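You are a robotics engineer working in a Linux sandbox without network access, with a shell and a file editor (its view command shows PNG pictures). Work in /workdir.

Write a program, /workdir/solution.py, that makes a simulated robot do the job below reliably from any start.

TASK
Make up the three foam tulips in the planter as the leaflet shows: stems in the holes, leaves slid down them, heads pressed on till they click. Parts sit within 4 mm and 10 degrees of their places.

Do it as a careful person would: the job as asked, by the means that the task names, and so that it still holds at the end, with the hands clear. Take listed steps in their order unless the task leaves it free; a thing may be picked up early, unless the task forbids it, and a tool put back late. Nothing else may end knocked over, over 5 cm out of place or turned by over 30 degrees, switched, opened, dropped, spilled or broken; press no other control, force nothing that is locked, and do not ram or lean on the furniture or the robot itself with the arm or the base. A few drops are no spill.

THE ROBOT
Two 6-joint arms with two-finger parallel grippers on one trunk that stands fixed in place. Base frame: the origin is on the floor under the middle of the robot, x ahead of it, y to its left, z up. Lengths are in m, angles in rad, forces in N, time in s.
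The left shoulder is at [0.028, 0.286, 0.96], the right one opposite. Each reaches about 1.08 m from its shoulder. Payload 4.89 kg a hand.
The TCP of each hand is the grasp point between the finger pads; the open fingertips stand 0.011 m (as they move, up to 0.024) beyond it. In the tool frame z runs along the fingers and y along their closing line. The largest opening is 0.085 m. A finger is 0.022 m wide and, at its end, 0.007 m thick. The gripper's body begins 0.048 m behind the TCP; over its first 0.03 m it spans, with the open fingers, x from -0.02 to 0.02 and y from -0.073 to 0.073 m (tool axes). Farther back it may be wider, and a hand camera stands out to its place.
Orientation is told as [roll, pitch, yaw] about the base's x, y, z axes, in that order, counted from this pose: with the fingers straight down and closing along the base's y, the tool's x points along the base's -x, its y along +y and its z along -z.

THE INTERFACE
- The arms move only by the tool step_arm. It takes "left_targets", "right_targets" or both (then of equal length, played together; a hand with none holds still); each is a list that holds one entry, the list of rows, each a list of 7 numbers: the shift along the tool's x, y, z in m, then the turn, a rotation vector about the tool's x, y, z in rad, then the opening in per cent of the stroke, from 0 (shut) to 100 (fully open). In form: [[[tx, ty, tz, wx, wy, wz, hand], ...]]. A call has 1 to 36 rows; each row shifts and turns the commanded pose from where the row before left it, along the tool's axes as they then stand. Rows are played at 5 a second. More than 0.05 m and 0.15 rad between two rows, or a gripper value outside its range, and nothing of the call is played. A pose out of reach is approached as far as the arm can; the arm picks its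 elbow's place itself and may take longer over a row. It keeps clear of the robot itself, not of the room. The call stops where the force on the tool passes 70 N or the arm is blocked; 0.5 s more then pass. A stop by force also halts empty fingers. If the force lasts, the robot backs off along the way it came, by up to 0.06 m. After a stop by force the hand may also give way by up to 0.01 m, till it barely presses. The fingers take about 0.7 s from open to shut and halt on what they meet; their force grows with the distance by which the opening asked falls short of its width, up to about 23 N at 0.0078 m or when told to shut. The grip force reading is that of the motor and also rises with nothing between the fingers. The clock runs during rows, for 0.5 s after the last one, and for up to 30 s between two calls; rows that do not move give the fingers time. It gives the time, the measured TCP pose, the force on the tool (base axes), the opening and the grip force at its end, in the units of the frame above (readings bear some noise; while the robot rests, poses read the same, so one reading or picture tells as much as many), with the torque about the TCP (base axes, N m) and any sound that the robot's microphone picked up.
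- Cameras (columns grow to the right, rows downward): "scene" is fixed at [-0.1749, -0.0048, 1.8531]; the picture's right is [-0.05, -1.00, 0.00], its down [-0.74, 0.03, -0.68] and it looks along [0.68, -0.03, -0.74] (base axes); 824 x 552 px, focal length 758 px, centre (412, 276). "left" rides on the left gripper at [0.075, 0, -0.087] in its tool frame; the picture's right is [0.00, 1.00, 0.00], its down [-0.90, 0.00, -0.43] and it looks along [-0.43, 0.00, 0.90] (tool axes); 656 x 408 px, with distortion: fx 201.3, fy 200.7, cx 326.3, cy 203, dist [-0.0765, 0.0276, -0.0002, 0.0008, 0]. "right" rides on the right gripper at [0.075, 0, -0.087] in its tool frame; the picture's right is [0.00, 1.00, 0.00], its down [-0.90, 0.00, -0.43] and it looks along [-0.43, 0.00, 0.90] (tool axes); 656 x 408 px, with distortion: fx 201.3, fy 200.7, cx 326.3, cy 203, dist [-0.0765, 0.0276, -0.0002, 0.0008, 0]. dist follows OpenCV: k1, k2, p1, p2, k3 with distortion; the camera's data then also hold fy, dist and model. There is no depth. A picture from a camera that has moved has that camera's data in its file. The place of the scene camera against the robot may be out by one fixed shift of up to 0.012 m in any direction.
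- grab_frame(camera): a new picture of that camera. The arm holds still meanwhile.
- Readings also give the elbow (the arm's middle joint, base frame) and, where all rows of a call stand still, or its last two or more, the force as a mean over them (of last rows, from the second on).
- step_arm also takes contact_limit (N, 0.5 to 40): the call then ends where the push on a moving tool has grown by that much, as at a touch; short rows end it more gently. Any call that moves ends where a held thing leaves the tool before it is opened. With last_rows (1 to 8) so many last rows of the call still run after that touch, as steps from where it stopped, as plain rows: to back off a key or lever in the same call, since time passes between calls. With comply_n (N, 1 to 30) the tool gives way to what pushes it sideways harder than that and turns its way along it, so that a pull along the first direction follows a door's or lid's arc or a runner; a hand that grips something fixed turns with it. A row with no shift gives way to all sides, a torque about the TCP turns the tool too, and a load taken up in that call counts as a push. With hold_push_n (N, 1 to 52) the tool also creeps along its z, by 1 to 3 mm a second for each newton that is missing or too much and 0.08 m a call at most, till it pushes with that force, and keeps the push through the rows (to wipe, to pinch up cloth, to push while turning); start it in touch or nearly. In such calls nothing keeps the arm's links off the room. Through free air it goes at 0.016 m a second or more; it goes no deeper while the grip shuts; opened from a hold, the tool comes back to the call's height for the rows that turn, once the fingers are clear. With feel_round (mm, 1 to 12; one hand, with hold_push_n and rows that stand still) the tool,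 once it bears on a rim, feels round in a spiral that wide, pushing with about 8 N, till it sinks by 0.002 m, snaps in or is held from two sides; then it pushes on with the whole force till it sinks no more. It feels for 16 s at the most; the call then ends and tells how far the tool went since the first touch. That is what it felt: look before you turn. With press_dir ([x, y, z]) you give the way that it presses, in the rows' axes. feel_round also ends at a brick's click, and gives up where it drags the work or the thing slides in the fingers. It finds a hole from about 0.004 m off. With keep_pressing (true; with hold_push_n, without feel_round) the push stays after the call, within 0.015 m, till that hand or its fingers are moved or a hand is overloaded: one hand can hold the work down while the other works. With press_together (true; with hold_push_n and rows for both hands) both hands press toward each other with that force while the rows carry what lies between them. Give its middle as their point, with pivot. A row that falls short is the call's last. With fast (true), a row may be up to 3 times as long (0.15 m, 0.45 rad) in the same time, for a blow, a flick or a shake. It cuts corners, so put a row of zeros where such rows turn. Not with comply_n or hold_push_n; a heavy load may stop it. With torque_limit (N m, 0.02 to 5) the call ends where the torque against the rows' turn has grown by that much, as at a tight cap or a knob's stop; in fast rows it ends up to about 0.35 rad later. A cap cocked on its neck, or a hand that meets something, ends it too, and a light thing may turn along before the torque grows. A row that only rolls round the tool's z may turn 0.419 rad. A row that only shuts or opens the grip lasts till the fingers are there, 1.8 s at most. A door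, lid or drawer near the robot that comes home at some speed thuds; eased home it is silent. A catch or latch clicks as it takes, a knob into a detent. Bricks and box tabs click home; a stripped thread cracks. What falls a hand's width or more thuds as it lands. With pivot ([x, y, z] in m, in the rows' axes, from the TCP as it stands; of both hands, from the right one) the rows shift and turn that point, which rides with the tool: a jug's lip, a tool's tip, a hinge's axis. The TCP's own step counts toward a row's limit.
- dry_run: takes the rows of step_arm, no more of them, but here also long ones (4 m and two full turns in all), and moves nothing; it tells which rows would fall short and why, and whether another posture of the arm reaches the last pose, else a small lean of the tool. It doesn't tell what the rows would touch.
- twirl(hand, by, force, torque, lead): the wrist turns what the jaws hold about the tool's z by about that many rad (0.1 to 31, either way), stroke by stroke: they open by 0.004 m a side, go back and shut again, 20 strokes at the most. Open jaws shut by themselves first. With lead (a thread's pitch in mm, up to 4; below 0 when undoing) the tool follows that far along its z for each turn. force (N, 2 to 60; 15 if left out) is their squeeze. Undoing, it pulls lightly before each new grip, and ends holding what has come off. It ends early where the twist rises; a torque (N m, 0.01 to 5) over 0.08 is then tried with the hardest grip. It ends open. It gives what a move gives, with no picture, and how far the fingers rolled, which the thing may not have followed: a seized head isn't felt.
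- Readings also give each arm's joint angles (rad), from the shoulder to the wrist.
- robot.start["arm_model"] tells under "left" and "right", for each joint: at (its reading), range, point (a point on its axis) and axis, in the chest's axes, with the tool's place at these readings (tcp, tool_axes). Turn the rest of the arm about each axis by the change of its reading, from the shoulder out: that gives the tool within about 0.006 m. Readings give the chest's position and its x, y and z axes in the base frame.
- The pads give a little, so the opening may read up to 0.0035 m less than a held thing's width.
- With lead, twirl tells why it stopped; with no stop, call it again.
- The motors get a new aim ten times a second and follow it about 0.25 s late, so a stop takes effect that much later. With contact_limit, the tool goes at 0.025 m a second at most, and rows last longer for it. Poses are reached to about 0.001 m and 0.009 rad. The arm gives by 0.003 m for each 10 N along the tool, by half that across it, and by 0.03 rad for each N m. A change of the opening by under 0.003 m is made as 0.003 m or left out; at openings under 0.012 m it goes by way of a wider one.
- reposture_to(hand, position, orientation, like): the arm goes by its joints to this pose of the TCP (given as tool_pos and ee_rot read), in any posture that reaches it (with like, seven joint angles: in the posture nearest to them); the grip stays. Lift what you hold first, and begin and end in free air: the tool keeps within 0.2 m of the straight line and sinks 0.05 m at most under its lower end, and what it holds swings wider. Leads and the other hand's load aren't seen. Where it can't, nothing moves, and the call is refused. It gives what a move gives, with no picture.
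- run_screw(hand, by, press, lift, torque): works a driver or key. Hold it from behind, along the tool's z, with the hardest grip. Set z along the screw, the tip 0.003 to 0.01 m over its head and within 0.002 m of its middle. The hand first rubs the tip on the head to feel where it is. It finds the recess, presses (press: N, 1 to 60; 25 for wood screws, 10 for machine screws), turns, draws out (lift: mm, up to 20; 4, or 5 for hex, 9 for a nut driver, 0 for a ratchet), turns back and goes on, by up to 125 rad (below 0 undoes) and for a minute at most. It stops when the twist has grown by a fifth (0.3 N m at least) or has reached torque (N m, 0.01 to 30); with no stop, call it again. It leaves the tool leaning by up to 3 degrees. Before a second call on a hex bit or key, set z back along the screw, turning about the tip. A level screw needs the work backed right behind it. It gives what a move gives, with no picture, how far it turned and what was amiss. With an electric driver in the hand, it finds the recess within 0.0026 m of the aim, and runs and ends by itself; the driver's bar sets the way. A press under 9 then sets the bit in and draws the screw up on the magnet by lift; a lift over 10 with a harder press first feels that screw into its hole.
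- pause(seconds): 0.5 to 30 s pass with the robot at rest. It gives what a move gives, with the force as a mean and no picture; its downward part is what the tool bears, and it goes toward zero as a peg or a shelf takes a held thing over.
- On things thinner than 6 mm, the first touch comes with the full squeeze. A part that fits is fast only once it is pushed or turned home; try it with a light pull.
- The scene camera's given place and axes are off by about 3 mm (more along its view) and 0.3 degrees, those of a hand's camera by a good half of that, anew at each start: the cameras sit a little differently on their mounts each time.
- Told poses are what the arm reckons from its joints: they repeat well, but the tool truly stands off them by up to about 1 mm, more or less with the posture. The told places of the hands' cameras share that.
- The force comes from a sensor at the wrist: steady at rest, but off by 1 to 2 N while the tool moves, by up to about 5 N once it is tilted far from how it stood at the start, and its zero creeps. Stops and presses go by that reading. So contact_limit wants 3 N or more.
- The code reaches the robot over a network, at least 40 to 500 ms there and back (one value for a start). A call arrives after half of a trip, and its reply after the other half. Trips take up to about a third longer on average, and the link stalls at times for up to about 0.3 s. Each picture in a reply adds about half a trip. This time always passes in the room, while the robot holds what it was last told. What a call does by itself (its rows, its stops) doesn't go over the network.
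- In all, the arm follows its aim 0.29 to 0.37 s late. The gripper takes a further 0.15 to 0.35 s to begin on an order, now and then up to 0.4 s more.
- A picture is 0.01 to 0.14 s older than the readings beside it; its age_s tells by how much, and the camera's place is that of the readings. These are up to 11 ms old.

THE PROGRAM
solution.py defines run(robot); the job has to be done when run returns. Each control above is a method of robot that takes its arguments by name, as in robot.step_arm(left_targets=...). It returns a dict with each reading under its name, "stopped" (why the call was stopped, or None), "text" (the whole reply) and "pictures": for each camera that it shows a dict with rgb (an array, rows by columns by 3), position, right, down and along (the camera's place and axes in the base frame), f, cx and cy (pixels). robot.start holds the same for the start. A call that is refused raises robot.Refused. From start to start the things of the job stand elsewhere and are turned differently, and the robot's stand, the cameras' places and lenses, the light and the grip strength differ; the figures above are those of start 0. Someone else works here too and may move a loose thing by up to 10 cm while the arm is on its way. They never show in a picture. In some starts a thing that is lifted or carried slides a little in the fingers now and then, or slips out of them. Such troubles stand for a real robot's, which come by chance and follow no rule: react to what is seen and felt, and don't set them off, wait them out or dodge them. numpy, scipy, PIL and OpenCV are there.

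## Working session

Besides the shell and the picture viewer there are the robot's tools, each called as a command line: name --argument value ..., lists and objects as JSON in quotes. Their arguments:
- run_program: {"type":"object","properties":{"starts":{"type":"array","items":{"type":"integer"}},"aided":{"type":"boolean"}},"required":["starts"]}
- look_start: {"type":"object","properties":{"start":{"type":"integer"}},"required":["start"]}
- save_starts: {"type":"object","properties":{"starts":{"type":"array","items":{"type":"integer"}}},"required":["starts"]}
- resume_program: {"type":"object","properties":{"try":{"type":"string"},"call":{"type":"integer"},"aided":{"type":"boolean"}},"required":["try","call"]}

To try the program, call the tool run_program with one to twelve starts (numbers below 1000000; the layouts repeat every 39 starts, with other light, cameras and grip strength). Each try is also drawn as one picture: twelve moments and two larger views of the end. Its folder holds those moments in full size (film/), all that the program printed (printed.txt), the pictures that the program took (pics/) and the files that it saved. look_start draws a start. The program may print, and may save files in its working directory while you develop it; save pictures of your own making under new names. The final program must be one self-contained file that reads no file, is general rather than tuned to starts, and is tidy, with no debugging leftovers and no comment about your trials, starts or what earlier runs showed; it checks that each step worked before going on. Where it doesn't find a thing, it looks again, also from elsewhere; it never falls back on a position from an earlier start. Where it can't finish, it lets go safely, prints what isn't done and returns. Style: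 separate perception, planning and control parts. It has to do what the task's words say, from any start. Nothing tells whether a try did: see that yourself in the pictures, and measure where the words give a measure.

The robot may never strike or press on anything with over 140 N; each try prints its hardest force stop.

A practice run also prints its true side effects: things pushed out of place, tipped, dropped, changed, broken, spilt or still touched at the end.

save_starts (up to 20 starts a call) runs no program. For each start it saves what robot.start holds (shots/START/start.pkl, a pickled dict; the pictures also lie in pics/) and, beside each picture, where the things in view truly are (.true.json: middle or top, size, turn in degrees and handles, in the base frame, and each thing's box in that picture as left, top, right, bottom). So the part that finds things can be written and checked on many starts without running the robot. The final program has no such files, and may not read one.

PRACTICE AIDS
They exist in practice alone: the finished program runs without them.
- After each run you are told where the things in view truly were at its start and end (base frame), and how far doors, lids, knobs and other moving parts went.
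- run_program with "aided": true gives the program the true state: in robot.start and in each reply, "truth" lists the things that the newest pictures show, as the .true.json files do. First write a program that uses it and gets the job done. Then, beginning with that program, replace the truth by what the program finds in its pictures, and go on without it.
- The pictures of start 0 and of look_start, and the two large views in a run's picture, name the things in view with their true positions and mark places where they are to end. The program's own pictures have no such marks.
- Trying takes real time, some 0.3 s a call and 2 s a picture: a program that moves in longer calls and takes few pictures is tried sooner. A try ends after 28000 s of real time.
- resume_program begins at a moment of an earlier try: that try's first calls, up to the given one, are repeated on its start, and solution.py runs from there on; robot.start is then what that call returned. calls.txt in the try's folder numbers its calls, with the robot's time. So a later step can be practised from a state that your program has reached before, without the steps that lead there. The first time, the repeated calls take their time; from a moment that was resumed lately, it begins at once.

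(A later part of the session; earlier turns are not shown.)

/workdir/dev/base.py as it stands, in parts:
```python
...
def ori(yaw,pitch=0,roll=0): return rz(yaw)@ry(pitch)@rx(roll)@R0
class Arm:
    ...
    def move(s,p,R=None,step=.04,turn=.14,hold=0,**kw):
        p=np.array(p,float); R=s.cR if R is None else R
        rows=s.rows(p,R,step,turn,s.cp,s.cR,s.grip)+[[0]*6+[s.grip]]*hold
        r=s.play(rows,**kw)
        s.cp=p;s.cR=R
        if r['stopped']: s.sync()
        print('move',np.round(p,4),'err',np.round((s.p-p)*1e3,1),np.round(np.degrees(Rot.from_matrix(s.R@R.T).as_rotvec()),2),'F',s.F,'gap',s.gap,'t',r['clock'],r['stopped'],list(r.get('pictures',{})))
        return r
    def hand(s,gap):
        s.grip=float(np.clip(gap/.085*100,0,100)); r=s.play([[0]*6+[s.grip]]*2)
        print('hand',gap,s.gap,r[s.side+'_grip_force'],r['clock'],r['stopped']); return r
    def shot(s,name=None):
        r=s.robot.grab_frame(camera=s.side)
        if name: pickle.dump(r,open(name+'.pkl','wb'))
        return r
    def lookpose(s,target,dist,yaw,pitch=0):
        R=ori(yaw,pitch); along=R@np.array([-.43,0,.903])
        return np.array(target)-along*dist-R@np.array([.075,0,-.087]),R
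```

View /workdir/view/a.png

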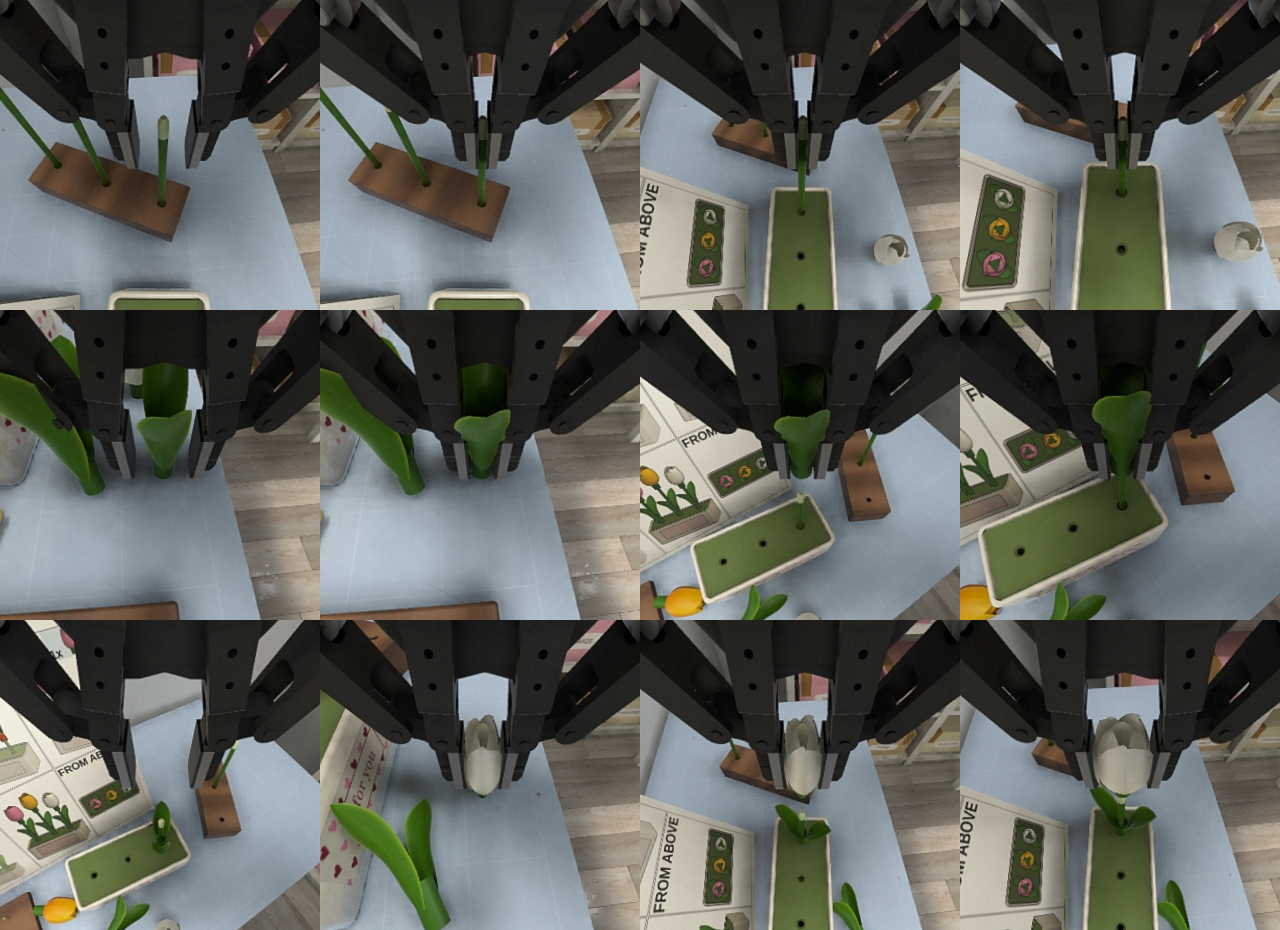

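```bash
cd /workdir; tail -8 runs/005_start0/calls.txt; grep -n -i -E "click|thud|sound" runs/005_start0/printed.txt; cat dev/base.py > solution.py; cat >> solution.py <<'E'
def things(r,n): return [t for t in r['truth'] if t['name']==n]
def near(r,n,p):
    T=things(r,n)
    return min(T,key=lambda t:np.linalg.norm(np.array(t['centre'][:2])-p[:2])) if T else None
def show(r,n,p): print('   TRUE',near(r,n,np.array(p)))
def extra(r): print([l for l in r['text'].split('\n') if not l.startswith(('left','right','chest','clock'))],[k for k in r if not k.startswith(('left','right','chest','clock'))])
def run(robot):
    A=Arm(robot,'right'); A.grip=0; Z=np.array([0,0,1.]); h=A.p*[1,1,0]
    A.cp=np.array([.7751,-.1273,.89])
    for k in range(12):
        r=A.move(A.cp-Z*.0015,step=.002,hold=1); extra(r)
        if A.F[2]>35: break
    r=A.shot('h5'); show(r,'tulip head',h); show(r,'tulip stem',h)
    A.move(A.p,hold=1)
    for k in range(4):
        r=A.move(A.cp+Z*.002,step=.002,hold=1); extra(r)
    r=A.shot('h5'); show(r,'tulip head',h); show(r,'tulip stem',h)
    A.hand(.06); A.move(h+Z*1.0); r=A.shot('h6'); show(r,'tulip head',h); show(r,'tulip stem',h)
E
```

```text
61 83.4 s step_arm
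62 84.8 s step_arm
63 86.3 s step_arm
64 87.8 s step_arm
65 88.1 s grab_frame
66 90.9 s step_arm
67 92.4 s step_arm
68 92.6 s grab_frame
```

resume_program --try "runs/005_start0" --call 64 --aided true

```text
start 0: the program ran to its end; ended at 115 s after 22 calls; force stops 0; side effects: none; picture: runs/006_start0/film.png
truly, at the start (base frame, m): tulip planter middle [0.744, -0.089, 0.749], turned -50.0 degrees; tulip stem middle [0.847, -0.215, 0.796], turned -71.0 degrees; tulip stem middle [0.905, -0.195, 0.796], turned -71.0 degrees; tulip stem middle [0.964, -0.175, 0.796], turned -71.0 degrees; tulip leaf sleeve middle [0.465, 0.163, 0.757], turned -10.0 degrees; tulip leaf sleeve middle [0.625, -0.079, 0.757], turned 128.0 degrees; tulip leaf sleeve middle [0.601, -0.118, 0.757], turned -50.0 degrees; tulip head middle [0.531, 0.246, 0.75], turned -90.0 degrees; tulip head middle [0.654, -0.003, 0.738], turned -173.0 degrees; tulip head middle [0.666, -0.164, 0.75], turned -104.0 degrees; leaf board middle [0.506, 0.096, 0.733], turned -45.0 degrees; leaflet middle [0.768, 0.117, 0.853], turned -44.0 degrees; flower board middle [0.581, 0.022, 0.73], turned -45.0 degrees; stem rack middle [0.904, -0.194, 0.736], turned -71.0 degrees
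truly, at the end (base frame, m): tulip planter middle [0.744, -0.089, 0.749], turned -50.0 degrees; tulip stem middle [0.776, -0.128, 0.798], turned -62.0 degrees; tulip stem middle [0.905, -0.195, 0.796], turned -71.0 degrees; tulip stem middle [0.964, -0.175, 0.796], turned -71.0 degrees; tulip leaf sleeve middle [0.465, 0.163, 0.757], turned -10.0 degrees; tulip leaf sleeve middle [0.662, -0.096, 0.736], turned 85.0 degrees; tulip leaf sleeve middle [0.776, -0.127, 0.813], turned 14.0 degrees; tulip head middle [0.531, 0.246, 0.75], turned -90.0 degrees; tulip head middle [0.654, -0.003, 0.738], turned -173.0 degrees; tulip head middle [0.776, -0.128, 0.884], turned -95.0 degrees; stem rack middle [0.904, -0.194, 0.736], turned -71.0 degrees; leaflet middle [0.768, 0.117, 0.853], turned -44.0 degrees; flower board middle [0.581, 0.022, 0.73], turned -45.0 degrees; leaf board middle [0.506, 0.096, 0.733], turned -45.0 degrees
.3 None []
[] ['stopped', 'text', 'truth', 'pictures']
move [ 0.7751 -0.1273  0.8765] err [ 2.2  1.4 14.9] [ 0.11 -0.58 -0.05] F [ 0.3  0.1 28. ] gap 0.034 t 99.5 None []
[] ['stopped', 'text', 'truth', 'pictures']
move [ 0.7751 -0.1273  0.875 ] err [ 2.5  1.2 14.3] [ 0.11 -0.58 -0.05] F [ 0.3  0.3 27.2] gap 0.034 t 100.9 None []
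[] ['stopped', 'text', 'truth', 'pictures']
move [ 0.7751 -0.1273  0.8735] err [ 2.2  0.9 14.3] [ 0.04 -0.49  0.  ] F [ 0.4  0.4 26.4] gap 0.0335 t 102.2 None []
[] ['stopped', 'text', 'truth', 'pictures']
move [ 0.7751 -0.1273  0.872 ] err [ 2.6  1.  14.3] [ 0.11 -0.58  0.  ] F [ 0.4  0.2 26.2] gap 0.0335 t 103.5 None []
[] ['stopped', 'text', 'truth', 'pictures']
   TRUE {'name': 'tulip head', 'centre': [0.778, -0.127, 0.883], 'size': [0.035, 0.035, 0.06], 'yaw': -98.0, 'tilt': 1, 'foot_top_z': [0.853, 0.914]}
   TRUE {'name': 'tulip stem', 'centre': [0.777, -0.127, 0.797], 'size': [0.006, 0.006, 0.14], 'yaw': -65.0, 'tilt': 1, 'foot_top_z': [0.727, 0.867]}
move [ 0.7777 -0.1263  0.8863] err [0.5 0.3 0.4] [ 0.04  0.04 -0.06] F [1.  0.3 1.4] gap 0.0335 t 105.1 None []
move [ 0.7777 -0.1263  0.8883] err [ 0.8  0.5 -0.7] [ 0.04  0.04 -0.06] F [0.5 0.1 0.1] gap 0.0335 t 106.5 None []
[] ['stopped', 'text', 'truth', 'pictures']
move [ 0.7777 -0.1263  0.8903] err [ 0.6  0.7 -0.2] [ 0.01  0.08 -0.06] F [ 0.7  0.3 -0.2] gap 0.0335 t 108.0 None []
[] ['stopped', 'text', 'truth', 'pictures']
move [ 0.7777 -0.1263  0.8923] err [ 0.8  0.7 -0.1] [-0.11  0.13 -0.06] F [ 0.5  0.4 -0.2] gap 0.0335 t 109.5 None []
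[] ['stopped', 'text', 'truth', 'pictures']
move [ 0.7777 -0.1263  0.8943] err [ 0.4  1.1 -0.2] [-0.04  0.04 -0.06] F [1.1 0.3 0.2] gap 0.0335 t 111.0 None []
[] ['stopped', 'text', 'truth', 'pictures']
   TRUE {'name': 'tulip head', 'centre': [0.779, -0.126, 0.891], 'size': [0.035, 0.035, 0.06], 'yaw': -98.0, 'tilt': 1, 'foot_top_z': [0.861, 0.922]}
   TRUE {'name': 'tulip stem', 'centre': [0.777, -0.127, 0.805], 'size': [0.006, 0.006, 0.14], 'yaw': -65.0, 'tilt': 1, 'foot_top_z': [0.735, 0.875]}
hand 0.06 0.06 0.1 113.0 None
move [ 0.7763 -0.1262  1.    ] err [ 0.3  1.  -0.5] [-0.04  0.04 -0.06] F [-0.4  0.2  0.6] gap 0.06 t 114.4 None []
   TRUE {'name': 'tulip head', 'centre': [0.776, -0.128, 0.884], 'size': [0.035, 0.035, 0.06], 'yaw': -95.0, 'tilt': 0, 'foot_top_z': [0.854, 0.914]}
   TRUE {'name': 'tulip stem', 'centre': [0.776, -0.128, 0.798], 'size': [0.006, 0.006, 0.14], 'yaw': -62.0, 'tilt': 0, 'foot_top_z': [0.728, 0.868]}
```

```bash
cd /workdir; head -18 runs/006_start0/printed.txt | cut -c1-200
```

```text
move [ 0.7751 -0.1273  0.8885] err [0.9 0.9 6.6] [-0.04 -0.04  0.  ] F [ 0.4  0.1 13.6] gap 0.0345 t 89.2 None []
[] ['stopped', 'text', 'truth', 'pictures']
move [ 0.7751 -0.1273  0.887 ] err [1.1 1.4 8. ] [-0.06 -0.2  -0.06] F [ 0.5 -0.3 16.8] gap 0.0345 t 90.4 None []
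[] ['stopped', 'text', 'truth', 'pictures']
move [ 0.7751 -0.1273  0.8855] err [1.3 0.7 8.9] [-0.06 -0.2  -0.06] F [ 0.   0.1 17.1] gap 0.0345 t 91.7 None []
['heard: snap'] ['stopped', 'text', 'heard', 'truth', 'pictures']
move [ 0.7751 -0.1273  0.884 ] err [ 1.6  1.  10.3] [-0.06 -0.2  -0.06] F [ 0.3 -0.1 17.8] gap 0.0345 t 93.0 None []
[] ['stopped', 'text', 'truth', 'pictures']
move [ 0.7751 -0.1273  0.8825] err [ 1.4  0.7 11.7] [ 0.   -0.45 -0.06] F [ 0.1 -0.4 22.7] gap 0.0345 t 94.3 None []
[] ['stopped', 'text', 'truth', 'pictures']
move [ 0.7751 -0.1273  0.881 ] err [ 2.2  1.4 12.9] [-0.07 -0.36 -0.06] F [-0.3 -0.2 24.4] gap 0.0345 t 95.7 None []
[] ['stopped', 'text', 'truth', 'pictures']
move [ 0.7751 -0.1273  0.8795] err [ 2.3  0.9 14.3] [ 0.11 -0.58 -0.05] F [ 0.2  0.3 27.3] gap 0.0345 t 97.0 None []
[] ['stopped', 'text', 'truth', 'pictures']
move [ 0.7751 -0.1273  0.878 ] err [ 2.6  1.8 15.1] [ 0.02 -0.65 -0.05] F [ 0.1  0.4 27.7] gap 0.0345 t 98.3 None []
[] ['stopped', 'text', 'truth', 'pictures']
move [ 0.7751 -0.1273  0.8765] err [ 2.2  1.4 14.9] [ 0.11 -0.58 -0.05] F [ 0.3  0.1 28. ] gap 0.034 t 99.5 None []
[] ['stopped', 'text', 'truth', 'pictures']
```

```bash
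cd /workdir; cat dev/base.py > solution.py; cat >> solution.py <<'E'
def things(r,n): return [t for t in r['truth'] if t['name']==n]
def near(r,n,p):
    T=things(r,n)
    return min(T,key=lambda t:np.linalg.norm(np.array(t['centre'][:2])-p[:2])) if T else None
def show(r,n,p):
    t=near(r,n,np.array(p)); print('   TRUE',n,t and (t['centre'],t['yaw'],t['tilt'],t['foot_top_z']))
def run(robot):
    L=Arm(robot,'left'); A=Arm(robot,'right')
    L.move([.40,.45,1.1])
    s=robot.start
    P=things(s,'tulip planter')[0]; pc=np.array(P['centre']); py=np.radians(P['yaw']); u=np.array([np.cos(py),np.sin(py),0])
    st=np.array(min(things(s,'tulip stem'),key=lambda t:t['centre'][0])['centre'])*[1,1,0]; Z=np.array([0,0,1.])
    R=ori(py)
    def probe(c,z0,z1,name,offs):
        for d in offs:
            o=A.cR@np.array([d[0],d[1],0])*1e-3
            A.move(c+o+Z*z0,hold=1)
            r=A.move(c+o+Z*z1,step=.003,contact_limit=3.5)
            print('== PROBE',name,d,'depth %.1f of %.1f'%((z0-A.p[2])*1e3,(z0-z1)*1e3),A.F)
            show(A.r,name,c)
            A.move(A.cp*[1,1,0]+Z*z0,step=.01)
    A.hand(.03)
    A.move(st+Z*.95,R)
    A.move(st+Z*.855,step=.02)
    A.hand(0)
    A.move(st+Z*.93,step=.01)
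    h=pc*[1,1,0]
    A.move(h+Z*.93); r=A.shot(); show(r,'tulip stem',h)
    offs=[(0,0),(2,0),(-2,0),(0,2),(3,0),(-3,0),(0,-3),(4,0),(-4,0),(0,4),(5,0),(0,-5)]
    probe(h,.912,.89,'tulip stem',offs)
    A.move(h+Z*.912)
    r=A.move(h+Z*.85,step=.005,contact_limit=6); show(A.shot('s5'),'tulip stem',h)
    A.hand(.03)
    A.move(h+Z*.97)
    t=min([t for t in things(s,'tulip leaf sleeve') if t['tilt']==0],key=lambda t:t['centre'][1]); lf=np.array(t['centre'])*[1,1,0]; y=(t['yaw']+90)%180-90; R=ori(np.radians(y))
    A.move(lf+Z*.97,R); A.hand(.03); A.move(lf+Z*.82)
    A.move(lf+Z*.754,step=.01,contact_limit=6)
    A.hand(0); show(A.shot('l2'),'tulip leaf sleeve',lf)
    A.move(lf+Z*.95,step=.02)
    A.move(h+Z*.95,ori(py+np.radians(64))); r=A.shot('l4'); show(r,'tulip leaf sleeve',h)
    t=near(r,'tulip stem',h); l=near(r,'tulip leaf sleeve',h)
    d=(np.array(t['centre'])-l['centre'])*[1,1,0]; print(d)
    top=t['foot_top_z'][1]; c=A.p*[1,1,0]+d
    probe(c,top+.034+.004,top+.034-.016,'tulip leaf sleeve',offs)
    A.move(c+Z*(top+.038)); A.move(c+Z*(top+.01),step=.005,contact_limit=4)
    A.hand(.035); show(A.shot('l7'),'tulip leaf sleeve',h)
    A.move(h+Z*.97)
    t=min([t for t in things(s,'tulip head') if t['tilt']==0],key=lambda t:t['centre'][1]); hd=np.array(t['centre'])*[1,1,0]; R=ori(py)
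    A.move(hd+Z*.97,R); A.hand(.06); A.move(hd+Z*.83)
    A.move(hd+Z*.762,step=.01,contact_limit=6)
    A.hand(0); show(A.shot('h2'),'tulip head',hd)
    A.move(hd+Z*.97,step=.02); A.move(h+Z*.97); r=A.shot('h3'); show(r,'tulip head',h)
    t=near(r,'tulip stem',h); l=near(r,'tulip head',h)
    d=(np.array(t['centre'])-l['centre'])*[1,1,0]; print(d);c=A.p*[1,1,0]+d
    probe(c,top+.042+.004,top+.042-.016,'tulip head',offs)
    A.move(c+Z*(top+.046)); A.move(c+Z*(top+.02),step=.003,contact_limit=4)
    A.hand(.06); A.move(h+Z*1.0); r=A.shot('h6'); show(r,'tulip head',h); show(r,'tulip stem',h)
    A.hand(.012)
    r=A.move(h+Z*.93,step=.005,contact_limit=28); print(r.get('heard')); r=A.shot('h7'); show(r,'tulip head',h); show(r,'tulip stem',h)
    A.move(h+Z*1.0); r=A.shot('h6'); show(r,'tulip head',h); show(r,'tulip stem',h)
E
```

```text
(no output)
```

run_program --starts '[5]' --aided true

```text
start 5: the program ran to its end; ended at 208 s after 154 calls; force stops 0; side effects: none; picture: runs/007_start5/film.png
truly, at the start (base frame, m): tulip planter middle [0.742, -0.065, 0.749], turned -44.0 degrees; tulip stem middle [0.87, -0.285, 0.796], turned -60.0 degrees; tulip stem middle [0.924, -0.253, 0.796], turned -60.0 degrees; tulip stem middle [0.977, -0.222, 0.796], turned -60.0 degrees; tulip leaf sleeve middle [0.404, 0.097, 0.757], turned 160.0 degrees; tulip leaf sleeve middle [0.501, 0.194, 0.757], turned 170.0 degrees; tulip leaf sleeve middle [0.676, -0.173, 0.757], turned -169.0 degrees; tulip head middle [0.64, -0.098, 0.75], turned -149.0 degrees; tulip head middle [0.576, 0.251, 0.75], turned 180.0 degrees; tulip head middle [0.499, -0.036, 0.75], turned -163.0 degrees; leaf board middle [0.506, 0.096, 0.733], turned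 -45.0 degrees; flower board middle [0.581, 0.022, 0.73], turned -45.0 degrees; leaflet middle [0.841, 0.063, 0.853], turned -45.0 degrees
truly, at the end (base frame, m): tulip planter middle [0.742, -0.065, 0.749], turned -44.0 degrees; tulip stem middle [0.739, -0.066, 0.818], turned -51.0 degrees; tulip stem middle [0.924, -0.253, 0.796], turned -60.0 degrees; tulip stem middle [0.977, -0.222, 0.796], turned -60.0 degrees; tulip leaf sleeve middle [0.404, 0.097, 0.757], turned 160.0 degrees; tulip leaf sleeve middle [0.501, 0.194, 0.757], turned 170.0 degrees; tulip leaf sleeve middle [0.777, -0.029, 0.738], turned 175.0 degrees; tulip head middle [0.782, -0.072, 0.793], turned -107.0 degrees; tulip head middle [0.576, 0.251, 0.75], turned 180.0 degrees; tulip head middle [0.499, -0.036, 0.75], turned -163.0 degrees; leaflet middle [0.841, 0.063, 0.853], turned -45.0 degrees; flower board middle [0.581, 0.022, 0.73], turned -45.0 degrees; stem rack middle [0.922, -0.252, 0.736], turned -60.0 degrees; leaf board middle [0.506, 0.096, 0.733], turned -45.0 degrees
08 -0.08 -0.  ] F [ 0.1 -0.2 -0.9] gap 0.0331 t 188.4 None []
move [ 0.737 -0.063  0.934] err [ 0.5  0.3 -0.7] [ 0.08 -0.08 -0.  ] F [ 0.6  0.1 -0.7] gap 0.0331 t 189.4 None []
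move [ 0.737 -0.063  0.914] err [0.8 0.2 3. ] [ 0.08 -0.08 -0.  ] F [0.2 0.7 1. ] gap 0.0331 t 191.6 stopped in row 7 (right hand): the force on the tool changed by as much as was asked; the commanded pose now lies on the row's line, as far along as the tool got []
== PROBE tulip head (5, 0) depth 17.0 of 20.0 [0.2 0.7 1. ]
   TRUE tulip head ([0.737, -0.063, 0.907], -149.0, 6, [0.875, 0.939])
move [ 0.7378 -0.0628  0.934 ] err [-0.4 -0.1  0.1] [0. 0. 0.] F [-0.2  0.8 -0.9] gap 0.0331 t 192.7 None []
move [ 0.7371 -0.0701  0.934 ] err [-0.8  0.   0.1] [0. 0. 0.] F [ 0.1  0.8 -0.4] gap 0.0331 t 193.8 None []
move [ 0.7371 -0.0701  0.914 ] err [-0.6  0.3 14.6] [0. 0. 0.] F [-0.3  0.4  0.9] gap 0.0331 t 195.3 stopped in row 5 (right hand): the force on the tool changed by as much as was asked; the commanded pose now lies on the row's line, as far along as the tool got []
== PROBE tulip head (0, -5) depth 5.4 of 20.0 [-0.3  0.4  0.9]
   TRUE tulip head ([0.736, -0.07, 0.918], -149.0, 6, [0.886, 0.95])
move [ 0.7365 -0.0698  0.934 ] err [-0.3  0.  -0.1] [-0.08  0.08  0.  ] F [-0.2  0.3 -1.5] gap 0.0331 t 196.2 None []
move [ 0.7406 -0.0665  0.934 ] err [-0.4 -0.8 -0.3] [0. 0. 0.] F [-0.2  0.2 -0.6] gap 0.0331 t 197.1 None []
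move [ 0.7406 -0.0665  0.908 ] err [ 0.3 -0.3 20.2] [0. 0. 0.] F [0.  0.2 1.1] gap 0.0331 t 198.5 stopped in row 4 (right hand): the force on the tool changed by as much as was asked; the commanded pose now lies on the row's line, as far along as the tool got []
hand 0.06 0.0608 0.0 200.2 None
move [ 0.742 -0.065  1.   ] err [0.1 0.4 0.5] [0. 0. 0.] F [ 0.   0.4 -0.5] gap 0.0608 t 201.2 None []
   TRUE tulip head ([0.782, -0.072, 0.793], -107.0, 97, [0.768, 0.818])
   TRUE tulip stem ([0.739, -0.066, 0.818], -51.0, 3, [0.748, 0.888])
hand 0.012 0.0117 0.0 203.6 None
move [ 0.742 -0.065  0.93 ] err [-0.2  0.3 -0.4] [-0.08  0.08  0.  ] F [ 0.1  0.5 -0.4] gap 0.0117 t 207.1 None []
None
   TRUE tulip head ([0.782, -0.072, 0.793], -107.0, 97, [0.768, 0.818])
   TRUE tulip stem ([0.739, -0.066, 0.818], -51.0, 3, [0.748, 0.888])
move [ 0.742 -0.065  1.   ] err [-0.2  0.2  0. ] [0. 0. 0.] F [ 0.1  0.1 -0.9] gap 0.0117 t 208.3 None []
   TRUE tulip head ([0.782, -0.072, 0.793], -107.0, 97, [0.768, 0.818])
   TRUE tulip stem ([0.739, -0.066, 0.818], -51.0, 3, [0.748, 0.888])
```

```bash
cd /workdir; d=$(ls -d runs/*|tail -1); grep -E "PROBE|TRUE|hand|^\[|snap|None$" $d/printed.txt | grep -v "^move" | cut -c1-150 | awk '/PROBE/{printf "%s", $0; next}{print}' | sed 's/== PROBE tulip//; s/TRUE tulip [a-z ]*//'; tail -8 $d/printed.txt
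```

```text
hand 0.03 0.03 0.1 4.1 None
hand 0 0.0055 41.6 10.2 None
   ([0.741, -0.065, 0.871], -60.0, 2, [0.801, 0.941])
 stem (0, 0) depth 22.0 of 22.0 [ 0.3 -0.8  0.2]   ([0.742, -0.066, 0.831], -60.0, 1, [0.761, 0.901])
 stem (2, 0) depth 9.1 of 22.0 [ 0.1 -0.1 -0.5]   ([0.741, -0.064, 0.844], -60.0, 1, [0.774, 0.914])
 stem (-2, 0) depth 21.5 of 22.0 [-1.6  0.6  0.5]   ([0.743, -0.066, 0.832], -60.0, 1, [0.762, 0.902])
 stem (0, 2) depth 9.1 of 22.0 [-0.6 -0.1  0.9]   ([0.743, -0.064, 0.844], -60.0, 1, [0.774, 0.914])
 stem (3, 0) depth 8.8 of 22.0 [ 0.5  0.2 -0.5]   ([0.741, -0.064, 0.845], -60.0, 1, [0.775, 0.915])
 stem (-3, 0) depth 21.6 of 22.0 [-0.2  0.9  0. ]   ([0.743, -0.067, 0.832], -60.0, 2, [0.762, 0.902])
 stem (0, -3) depth 9.2 of 22.0 [0.4 0.5 0. ]   ([0.74, -0.067, 0.844], -59.0, 2, [0.774, 0.914])
 stem (4, 0) depth 7.3 of 22.0 [0.1 0.2 0.2]   ([0.739, -0.062, 0.846], -59.0, 2, [0.776, 0.916])
 stem (-4, 0) depth 21.3 of 22.0 [-1.5  1.   0.5]   ([0.744, -0.068, 0.832], -59.0, 3, [0.762, 0.902])
 stem (0, 4) depth 7.6 of 22.0 [ 0.1 -0.1  0.1]   ([0.745, -0.062, 0.846], -59.0, 3, [0.776, 0.916])
 stem (5, 0) depth 7.5 of 22.0 [ 0.  -0.1  0.5]   ([0.738, -0.061, 0.846], -59.0, 3, [0.776, 0.916])
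 stem (0, -5) depth 7.7 of 22.0 [0.4 0.6 0.7]   ([0.738, -0.068, 0.846], -59.0, 3, [0.776, 0.916])
   ([0.743, -0.066, 0.818], -59.0, 2, [0.748, 0.888])
hand 0.03 0.03 0.0 67.1 None
hand 0.03 0.03 0.0 71.5 None
hand 0 0.0156 43.8 78.0 None
   ([0.675, -0.173, 0.758], -169.0, 1, [0.72, 0.795])
   ([0.742, -0.064, 0.953], -160.0, 1, [0.915, 0.991])
[ 0.001 -0.003 -0.   ]
 leaf sleeve (0, 0) depth 19.6 of 20.0 [-0.2  0.  -0.1]   ([0.742, -0.066, 0.91], -160.0, 1, [0.872, 0.947])
 leaf sleeve (2, 0) depth 19.8 of 20.0 [-0.5  0.3 -0.1]   ([0.741, -0.067, 0.909], -160.0, 1, [0.872, 0.947])
 leaf sleeve (-2, 0) depth 3.8 of 20.0 [0.1 0.3 0.2]   ([0.745, -0.066, 0.925], -160.0, 1, [0.888, 0.963])
 leaf sleeve (0, 2) depth 3.8 of 20.0 [0.2 0.  1.1]   ([0.742, -0.065, 0.925], -160.0, 1, [0.888, 0.963])
 leaf sleeve (3, 0) depth 21.0 of 20.0 [ 0.   0.  -0.1]   ([0.739, -0.068, 0.908], -160.0, 1, [0.871, 0.946])
 leaf sleeve (-3, 0) depth 4.0 of 20.0 [ 0.  -0.1  1. ]   ([0.745, -0.066, 0.925], -160.0, 1, [0.888, 0.963])
 leaf sleeve (0, -3) depth 3.8 of 20.0 [-0.2  0.4  1.4]   ([0.744, -0.07, 0.925], -160.0, 1, [0.888, 0.963])
 leaf sleeve (4, 0) depth 20.6 of 20.0 [0.  0.1 0. ]   ([0.739, -0.069, 0.912], -160.0, 2, [0.873, 0.95])
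 leaf sleeve (-4, 0) depth 6.8 of 20.0 [-0.3 -0.2  0.9]   ([0.746, -0.066, 0.926], -160.0, 2, [0.887, 0.964])
 leaf sleeve (0, 4) depth 6.8 of 20.0 [-0.7  0.1  0.6]   ([0.742, -0.063, 0.926], -160.0, 2, [0.887, 0.964])
 leaf sleeve (5, 0) depth 20.5 of 20.0 [-0.4  0.2  0.4]   ([0.737, -0.069, 0.912], -160.0, 2, [0.873, 0.95])
 leaf sleeve (0, -5) depth 6.9 of 20.0 [-0.5  0.3  1.1]   ([0.744, -0.072, 0.925], -160.0, 2, [0.887, 0.964])
hand 0.035 0.0351 0.0 131.3 None
   ([0.754, -0.065, 0.923], -160.0, 13, [0.88, 0.967])
hand 0.06 0.0601 0.2 136.4 None
hand 0 0.0195 39.3 143.6 None
   ([0.639, -0.098, 0.75], -149.0, 1, [0.72, 0.78])
   ([0.742, -0.066, 0.957], -149.0, 1, [0.927, 0.987])
[-0.001 -0.001 -0.   ]
 head (0, 0) depth 17.0 of 20.0 [0.3 0.3 0.9]   ([0.74, -0.067, 0.907], -149.0, 7, [0.875, 0.939])
 head (2, 0) depth 16.7 of 20.0 [-0.1  0.1  0.5]   ([0.739, -0.065, 0.907], -149.0, 7, [0.875, 0.939])
 head (-2, 0) depth 16.8 of 20.0 [0.2 0.5 0.6]   ([0.741, -0.068, 0.907], -149.0, 6, [0.875, 0.939])
 head (0, 2) depth 16.9 of 20.0 [-0.4  0.4  1.2]   ([0.742, -0.065, 0.907], -149.0, 6, [0.874, 0.939])
 head (3, 0) depth 16.6 of 20.0 [-0.1  0.6  0.6]   ([0.738, -0.065, 0.907], -149.0, 6, [0.875, 0.939])
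 head (-3, 0) depth 5.8 of 20.0 [0.  0.2 0.9]   ([0.742, -0.069, 0.918], -149.0, 7, [0.886, 0.95])
 head (0, -3) depth 5.3 of 20.0 [0.  0.6 0.8]   ([0.738, -0.069, 0.918], -149.0, 6, [0.886, 0.95])
 head (4, 0) depth 16.7 of 20.0 [0.1 0.2 0.7]   ([0.738, -0.064, 0.907], -149.0, 6, [0.875, 0.939])
 head (-4, 0) depth 5.7 of 20.0 [-0.1  0.4  1.3]   ([0.743, -0.07, 0.918], -149.0, 6, [0.886, 0.95])
 head (0, 4) depth 6.5 of 20.0 [-0.2  0.4  0.7]   ([0.743, -0.064, 0.917], -149.0, 6, [0.885, 0.949])
 head (5, 0) depth 17.0 of 20.0 [0.2 0.7 1. ]   ([0.737, -0.063, 0.907], -149.0, 6, [0.875, 0.939])
 head (0, -5) depth 5.4 of 20.0 [-0.3  0.4  0.9]   ([0.736, -0.07, 0.918], -149.0, 6, [0.886, 0.95])
hand 0.06 0.0608 0.0 200.2 None
   ([0.782, -0.072, 0.793], -107.0, 97, [0.768, 0.818])
   ([0.739, -0.066, 0.818], -51.0, 3, [0.748, 0.888])
hand 0.012 0.0117 0.0 203.6 None
None
   ([0.782, -0.072, 0.793], -107.0, 97, [0.768, 0.818])
   ([0.739, -0.066, 0.818], -51.0, 3, [0.748, 0.888])
   ([0.782, -0.072, 0.793], -107.0, 97, [0.768, 0.818])
   ([0.739, -0.066, 0.818], -51.0, 3, [0.748, 0.888])
hand 0.012 0.0117 0.0 203.6 None
move [ 0.742 -0.065  0.93 ] err [-0.2  0.3 -0.4] [-0.08  0.08  0.  ] F [ 0.1  0.5 -0.4] gap 0.0117 t 207.1 None []
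None
   TRUE tulip head ([0.782, -0.072, 0.793], -107.0, 97, [0.768, 0.818])
   TRUE tulip stem ([0.739, -0.066, 0.818], -51.0, 3, [0.748, 0.888])
move [ 0.742 -0.065  1.   ] err [-0.2  0.2  0. ] [0. 0. 0.] F [ 0.1  0.1 -0.9] gap 0.0117 t 208.3 None []
   TRUE tulip head ([0.782, -0.072, 0.793], -107.0, 97, [0.768, 0.818])
   TRUE tulip stem ([0.739, -0.066, 0.818], -51.0, 3, [0.748, 0.888])
```

```bash
cd /workdir; d=runs/007_start5; grep -n -A8 "hand 0 0.0195" $d/printed.txt | cut -c1-150; cat $d/calls.txt | sed -n '103,112p'; ls $d/pics | tail -20 | tr '\n' ' '
```

```text
153:hand 0 0.0195 39.3 143.6 None
154-   TRUE tulip head ([0.639, -0.098, 0.75], -149.0, 1, [0.72, 0.78])
155-move [ 0.64  -0.098  0.97 ] err [ 0.2 -0.9  0. ] [0.27 0.45 0.28] F [-0.5  0.1 -0.9] gap 0.0195 t 146.6 None []
156-move [ 0.742 -0.065  0.97 ] err [-0.4 -0.5 -0.1] [0.27 0.45 0.28] F [-0.3 -0.1 -0.1] gap 0.0195 t 147.9 None []
157-   TRUE tulip head ([0.742, -0.066, 0.957], -149.0, 1, [0.927, 0.987])
158-[-0.001 -0.001 -0.   ]
159-move [ 0.7406 -0.0665  0.934 ] err [-0.5 -0.5  0.1] [0.36 0.21 0.28] F [ 0.3 -0.4 -0.5] gap 0.0331 t 149.7 None []
160-move [ 0.7406 -0.0665  0.914 ] err [ 0.  -0.4  3. ] [0.36 0.21 0.28] F [0.3 0.3 0.9] gap 0.0331 t 151.9 stopped in row 7 (right hand): the force o
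161-== PROBE tulip head (0, 0) depth 17.0 of 20.0 [0.3 0.3 0.9]
103 141.3 s step_arm
104 143.6 s step_arm
105 143.7 s grab_frame
106 146.6 s step_arm
107 147.9 s step_arm
108 147.9 s grab_frame
109 149.7 s step_arm
110 151.9 s step_arm
111 153.0 s step_arm
112 154.1 s step_arm
010_right.json 010_right.png 058_right.json 058_right.png 068_right.json 068_right.png 071_right.json 071_right.png 119_right.json 119_right.png 128_right.json 128_right.png 131_right.json 131_right.png 178_right.json 178_right.png 181_right.json 181_right.png 183_right.json 183_right.png 
```

View /workdir/runs/007_start5/film.png

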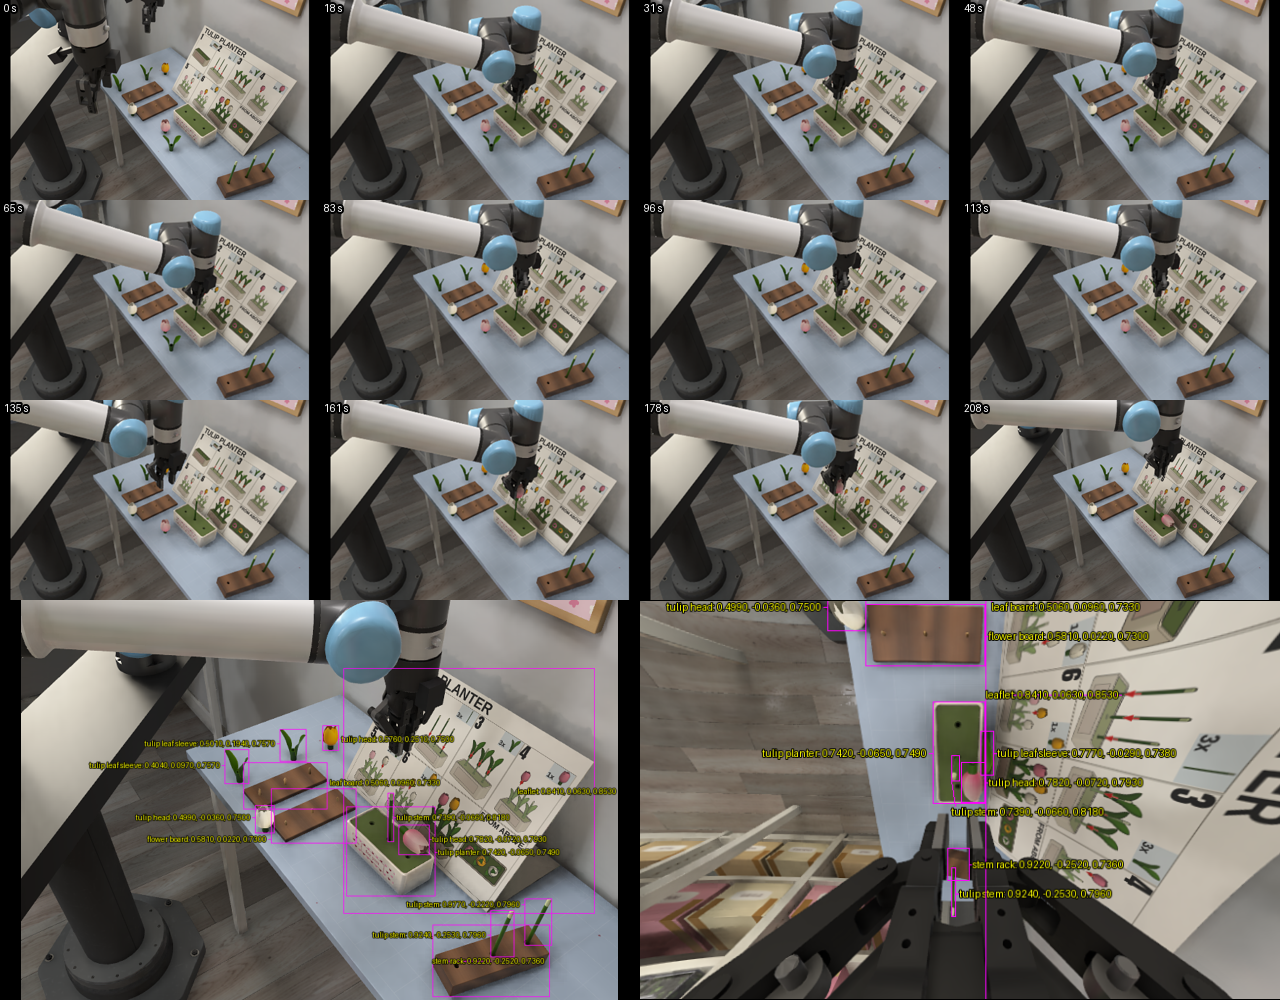

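```bash
cd /workdir; df -h . | tail -1; cat > dev/kin.py <<'E'
class Kin:
    def __init__(s,start,side):
        m=start['arm_model'][side]; C=np.array(start['chest axes']).T; o=np.array(start['chest position'])
        k=[i for i,a in enumerate(m['axis']) if np.linalg.norm(a)>.5]; s.k=k
        s.q0=np.array(m['at'])[k]; s.lim=np.array(m['range'])[k]
        s.pt=np.array(m['point'])[k]@C.T+o; s.ax=np.array(m['axis'])[k]@C.T; s.ax/=np.linalg.norm(s.ax,axis=1)[:,None]
        s.tcp=C@m['tcp']+o; s.R=C@np.array(m['tool_axes']).T
    def fk(s,q):
        n=len(q); R=np.tile(np.eye(3),(n,1,1)); t=np.zeros((n,3)); P=[];A=[]
        for j in range(6):
            P.append(R@s.pt[j]+t); A.append(R@s.ax[j])
            Rj=Rot.from_rotvec(s.ax[j]*(q[:,j]-s.q0[j])[:,None]).as_matrix()
            t=t+np.einsum('nij,nj->ni',R,s.pt[j]-Rj@s.pt[j]); R=R@Rj
        return R@s.tcp+t,R@s.R,np.stack(P,1),np.stack(A,1)
    def ik(s,p,R,q,it=30):
        q=q.copy()
        for i in range(it):
            x,X,P,A=s.fk(q)
            e=np.hstack([p-x,.3*Rot.from_matrix(R@X.transpose(0,2,1)).as_rotvec()])
            J=np.concatenate([np.cross(A,x[:,None]-P),.3*A],2)
            d=np.linalg.solve(J@J.transpose(0,2,1)+4e-4*np.eye(6),J@e[...,None])[...,0]
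            d*=np.minimum(1,.5/np.abs(d).max(1,keepdims=True).clip(1e-9))
            q=np.clip(q+d,s.lim[:,0]+[.05,.05,.25,.05,.05,.05],s.lim[:,1]-.05)
        return q,np.linalg.norm(e,axis=1)
def slerp(p0,R0_,p1,R1,n):
    t=np.linspace(0,1,n+1)[1:,None]; rv=Rot.from_matrix(R0_.T@R1).as_rotvec()
    return p0+(p1-p0)*t,R0_@Rot.from_rotvec(rv*t).as_matrix()
def reach(A,p,R):
    q=np.array(A.r[A.side+'_joint angles'])[A.kin.k][None]
    for a,b in zip(*slerp(A.cp,A.cR,np.array(p,float),R,6)):
        q,e=A.kin.ik(a[None],b[None],q,8)
        if e[0]>.002: return False
    return True
class Rec:
    def __init__(s,robot): s.robot=robot; s.L=[]
    def shot(s,A,tag,cam=None):
        r=s.robot.grab_frame(camera=cam or A.side); p=dict(r['pictures'][cam or A.side])
        p['png']=cv2.imencode('.png',p.pop('rgb'))[1]; p.update(tag=tag,truth=r.get('truth'),tp=A.p,tR=A.R,gap=A.gap,side=cam or A.side)
        s.L.append(p); return r
    def save(s): pickle.dump(dict(start={k:v for k,v in s.robot.start.items() if k!='pictures'},pics=s.L),open('rec.pkl','wb'))
def things(r,n): return [t for t in r['truth'] if t['name']==n]
def near(r,n,p):
    T=things(r,n)
    return min(T,key=lambda t:np.linalg.norm(np.array(t['centre'][:2])-p[:2])) if T else None
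Z=np.array([0,0,1.])
E
cat dev/base.py dev/kin.py > solution.py; cat >> solution.py <<'E'
def run(robot):
    L=Arm(robot,'left'); A=Arm(robot,'right'); rec=Rec(robot)
    for a in (L,A): a.kin=Kin(robot.start,a.side)
    s=robot.start
    L.move([.35,.45,1.12]); 
    P=things(s,'tulip planter')[0]; pc=np.array(P['centre'])*[1,1,0]+Z*.776
    def view(a,tg,d,yaw,pitch,tag,up=.06):
        p,R=a.lookpose(tg,d,np.radians(yaw),np.radians(pitch))
        ok=reach(a,p,R); print(tag,yaw,pitch,ok)
        if ok: a.move(p,R,hold=1); rec.shot(a,tag)
    A.move([.62,-.15,1.05])
    for yaw,pitch,d in [(0,0,.25),(0,0,.2),(45,0,.2),(90,0,.2),(130,0,.2),(45,-20,.2),(45,15,.2),(-45,0,.2),(-45,-25,.22),(-90,0,.2),(-130,0,.2),(-45,15,.2)]:
        view(A,pc,d,yaw,pitch,'cal')
    A.move([.6,-.2,1.05],ori(0))
    lf=np.array([.43,.15,.755]); t=near(s,'tulip leaf sleeve',lf); lf[:2]=t['centre'][:2]
    A.move([.43,.1,1.05])
    for yaw in (0,45,90,135,180,135,45,-45,-90,-135,-45):
        for pitch,d in ((0,.2),(-30,.19)):
            view(A,lf,d,yaw,pitch,'leaf')
    for yaw in (0,45,90):
        A.move(lf+Z*.2,ori(np.radians(yaw))); R=A.cR
        A.move(lf+Z*.075-R@[.075,0,0],hold=1); rec.shot(A,'leaftop')
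    A.move([.5,0,1.05],ori(0))
    for yaw in (0,40,80):
        view(A,np.array([.55,.21,.73]),.19,yaw,-5,'lying')
    A.move([.5,0,1.05],ori(0))
    for c in ([.67,-.14],[.74,-.2]):
        hd=np.array(near(s,'tulip head',np.array(c))['centre'])
        A.move(hd+Z*.2)
        for yaw in (0,50,90):
            for pitch,d in ((0,.19),(-30,.19)): view(A,hd,d,yaw,pitch,'head')
        A.move(hd+Z*.2,ori(.7)); A.move(hd+Z*.07-A.cR@[.075,0,0],hold=1); rec.shot(A,'headtop')
    A.move([.55,-.25,1.0],ori(0))
    for yaw in (20,):
        view(A,np.array([.84,-.25,.82]),.22,yaw,-35,'rack')
    A.move([.5,-.2,1.0],ori(0))
    for pos,yaw,pitch in (([.5,.05,.95],-90,-60),([.35,-.05,.95],-30,-60),([.6,.06,1.0],-100,-55)):
        if reach(L,pos,ori(np.radians(yaw),np.radians(pitch))):
            L.move([.35,.3,1.08]); L.move(pos,ori(np.radians(yaw),np.radians(pitch)),hold=1)
            for g in (.085,.02):
                A.hand(g); rec.shot(L,'grip')
    rec.save()
E
```

```text
/dev/vda        252G  1.7G   80G   3% /
```

run_program --starts '[7]' --aided true

```text
start 7: the program ran to its end; ended at 180 s after 139 calls; force stops 0; side effects: none; picture: runs/008_start7/film.png
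truly, at the start (base frame, m): tulip planter middle [0.731, -0.062, 0.749], turned -51.0 degrees; tulip stem middle [0.802, -0.301, 0.796], turned -40.0 degrees; tulip stem middle [0.842, -0.253, 0.796], turned -40.0 degrees; tulip stem middle [0.882, -0.206, 0.796], turned -40.0 degrees; tulip leaf sleeve middle [0.429, 0.147, 0.757], turned -81.0 degrees; tulip leaf sleeve middle [0.595, -0.099, 0.757], turned 137.0 degrees; tulip leaf sleeve middle [0.549, 0.209, 0.729], turned 161.0 degrees; tulip head middle [0.74, -0.204, 0.75], turned -23.0 degrees; tulip head middle [0.547, 0.292, 0.75], turned -104.0 degrees; tulip head middle [0.67, -0.14, 0.75], turned 89.0 degrees; leaf board middle [0.515, 0.084, 0.733], turned -44.0 degrees; stem rack middle [0.84, -0.253, 0.736], turned -40.0 degrees; flower board middle [0.581, 0.022, 0.73], turned -45.0 degrees; leaflet middle [0.852, 0.048, 0.853], turned -47.0 degrees
truly, at the end (base frame, m): tulip planter middle [0.731, -0.062, 0.749], turned -51.0 degrees; tulip stem middle [0.802, -0.301, 0.796], turned -40.0 degrees; tulip stem middle [0.842, -0.253, 0.796], turned -40.0 degrees; tulip stem middle [0.882, -0.206, 0.796], turned -40.0 degrees; tulip leaf sleeve middle [0.429, 0.147, 0.757], turned -81.0 degrees; tulip leaf sleeve middle [0.595, -0.099, 0.757], turned 137.0 degrees; tulip leaf sleeve middle [0.549, 0.209, 0.729], turned 161.0 degrees; tulip head middle [0.74, -0.204, 0.75], turned -23.0 degrees; tulip head middle [0.547, 0.292, 0.75], turned -104.0 degrees; tulip head middle [0.67, -0.14, 0.75], turned 89.0 degrees; flower board middle [0.581, 0.022, 0.73], turned -45.0 degrees; leaf board middle [0.515, 0.084, 0.733], turned -44.0 degrees; leaflet middle [0.852, 0.048, 0.853], turned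 -47.0 degrees; stem rack middle [0.84, -0.253, 0.736], turned -40.0 degrees
0.5 -0.1 -0.6] gap 0.0852 t 127.1 None []
move [ 0.74  -0.204  0.95 ] err [ 2.5 -1.1  0.9] [ 0.03 -0.12  0.17] F [ 0.6  0.2 -0.7] gap 0.0852 t 128.9 None []
head 0 0 True
move [ 0.7333 -0.204   0.8346] err [ 1.7 -0.2  0.4] [-0.29 -0.11  0.11] F [ 0.3 -0.2 -0.7] gap 0.0852 t 130.8 None []
head 0 -30 True
move [ 0.6919 -0.204   0.8199] err [ 2.3 -1.   0.3] [-0.    0.09  0.11] F [1.1 0.5 0. ] gap 0.0852 t 132.7 None []
head 50 0 True
move [ 0.7357 -0.2091  0.8346] err [ 1.8 -0.6  0.1] [-0.02  0.24  0.42] F [ 0.1  0.  -0.5] gap 0.0852 t 135.3 None []
head 50 -30 True
move [ 0.7091 -0.2408  0.8199] err [ 2.3 -0.7  0.3] [-0.29 -0.02  0.31] F [1.  0.7 0.4] gap 0.0852 t 137.2 None []
head 90 0 True
move [ 0.74   -0.2107  0.8346] err [ 2.2 -0.1  0.2] [0.06 0.11 0.3 ] F [ 0.1 -0.7 -0.4] gap 0.0852 t 139.6 None []
head 90 -30 True
move [ 0.74   -0.2521  0.8199] err [ 2.7 -0.4  0.4] [ 0.08  0.15 -0.02] F [ 1.   0.2 -0.3] gap 0.0852 t 141.6 None []
move [ 0.74  -0.204  0.95 ] err [ 2.8 -0.7  0.2] [ 0.11 -0.13  0.4 ] F [-0.1 -0.6 -0.4] gap 0.0852 t 144.0 None []
move [ 0.7974 -0.1557  0.82  ] err [ 1.9  0.1 -0.1] [0.09 0.07 0.06] F [ 0.9  0.1 -0.7] gap 0.0852 t 145.7 None []
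move [ 0.55 -0.25  1.  ] err [ 2.7 -0.7  0.7] [-0.17 -0.    0.11] F [ 0.6 -0.2 -0.3] gap 0.0852 t 148.6 None []
rack 20 -35 True
move [ 0.7647 -0.2774  0.9002] err [ 2.4 -1.1  0.5] [-0.01  0.29  0.06] F [1.4 0.5 0.7] gap 0.0852 t 150.7 None []
move [ 0.5 -0.2  1. ] err [ 2.  -1.4  1.1] [ 0.   -0.17  0.17] F [ 0.5 -0.4 -0.6] gap 0.0852 t 153.1 None []
move [0.35 0.3  1.08] err [-0.5 -0.5  0.8] [0.23 0.11 0.11] F [ 0.1 -0.4  0.8] gap 0.0852 t 154.6 None []
move [0.5  0.05 0.95] err [-0.6 -0.2  0. ] [0.13 0.14 0.26] F [1.8 0.3 0.2] gap 0.0852 t 158.3 None []
hand 0.085 0.0852 0.0 159.4 None
hand 0.02 0.0204 0.0 161.4 None
move [0.35 0.3  1.08] err [-0.4 -0.7  1. ] [ 0.07 -0.06  0.6 ] F [ 1.7 -0.8 -0.9] gap 0.0852 t 163.9 None []
move [ 0.35 -0.05  0.95] err [  0.4 184.4  68.5] [ 3.000e-02  2.300e-01 -3.127e+01] F [ 2.5 -0.3  0.8] gap 0.0852 t 165.8 None []
hand 0.085 0.0852 0.1 167.7 None
hand 0.02 0.02 0.0 169.9 None
move [0.35 0.3  1.08] err [163.1 100.8  58.7] [-3.400e-01  3.000e-02 -3.135e+01] F [ 2.6 -1.1  0.8] gap 0.0852 t 172.8 stopped in row 10 (left hand): the arm was blocked; the commanded pose is now the measured one []
move [0.6  0.06 1.  ] err [-0.8  0.3 -1.2] [-0.24  0.34  0.05] F [ 1.9  0.1 -0.8] gap 0.0852 t 175.7 None []
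hand 0.085 0.0852 0.2 177.6 None
hand 0.02 0.0204 0.1 179.6 None
```

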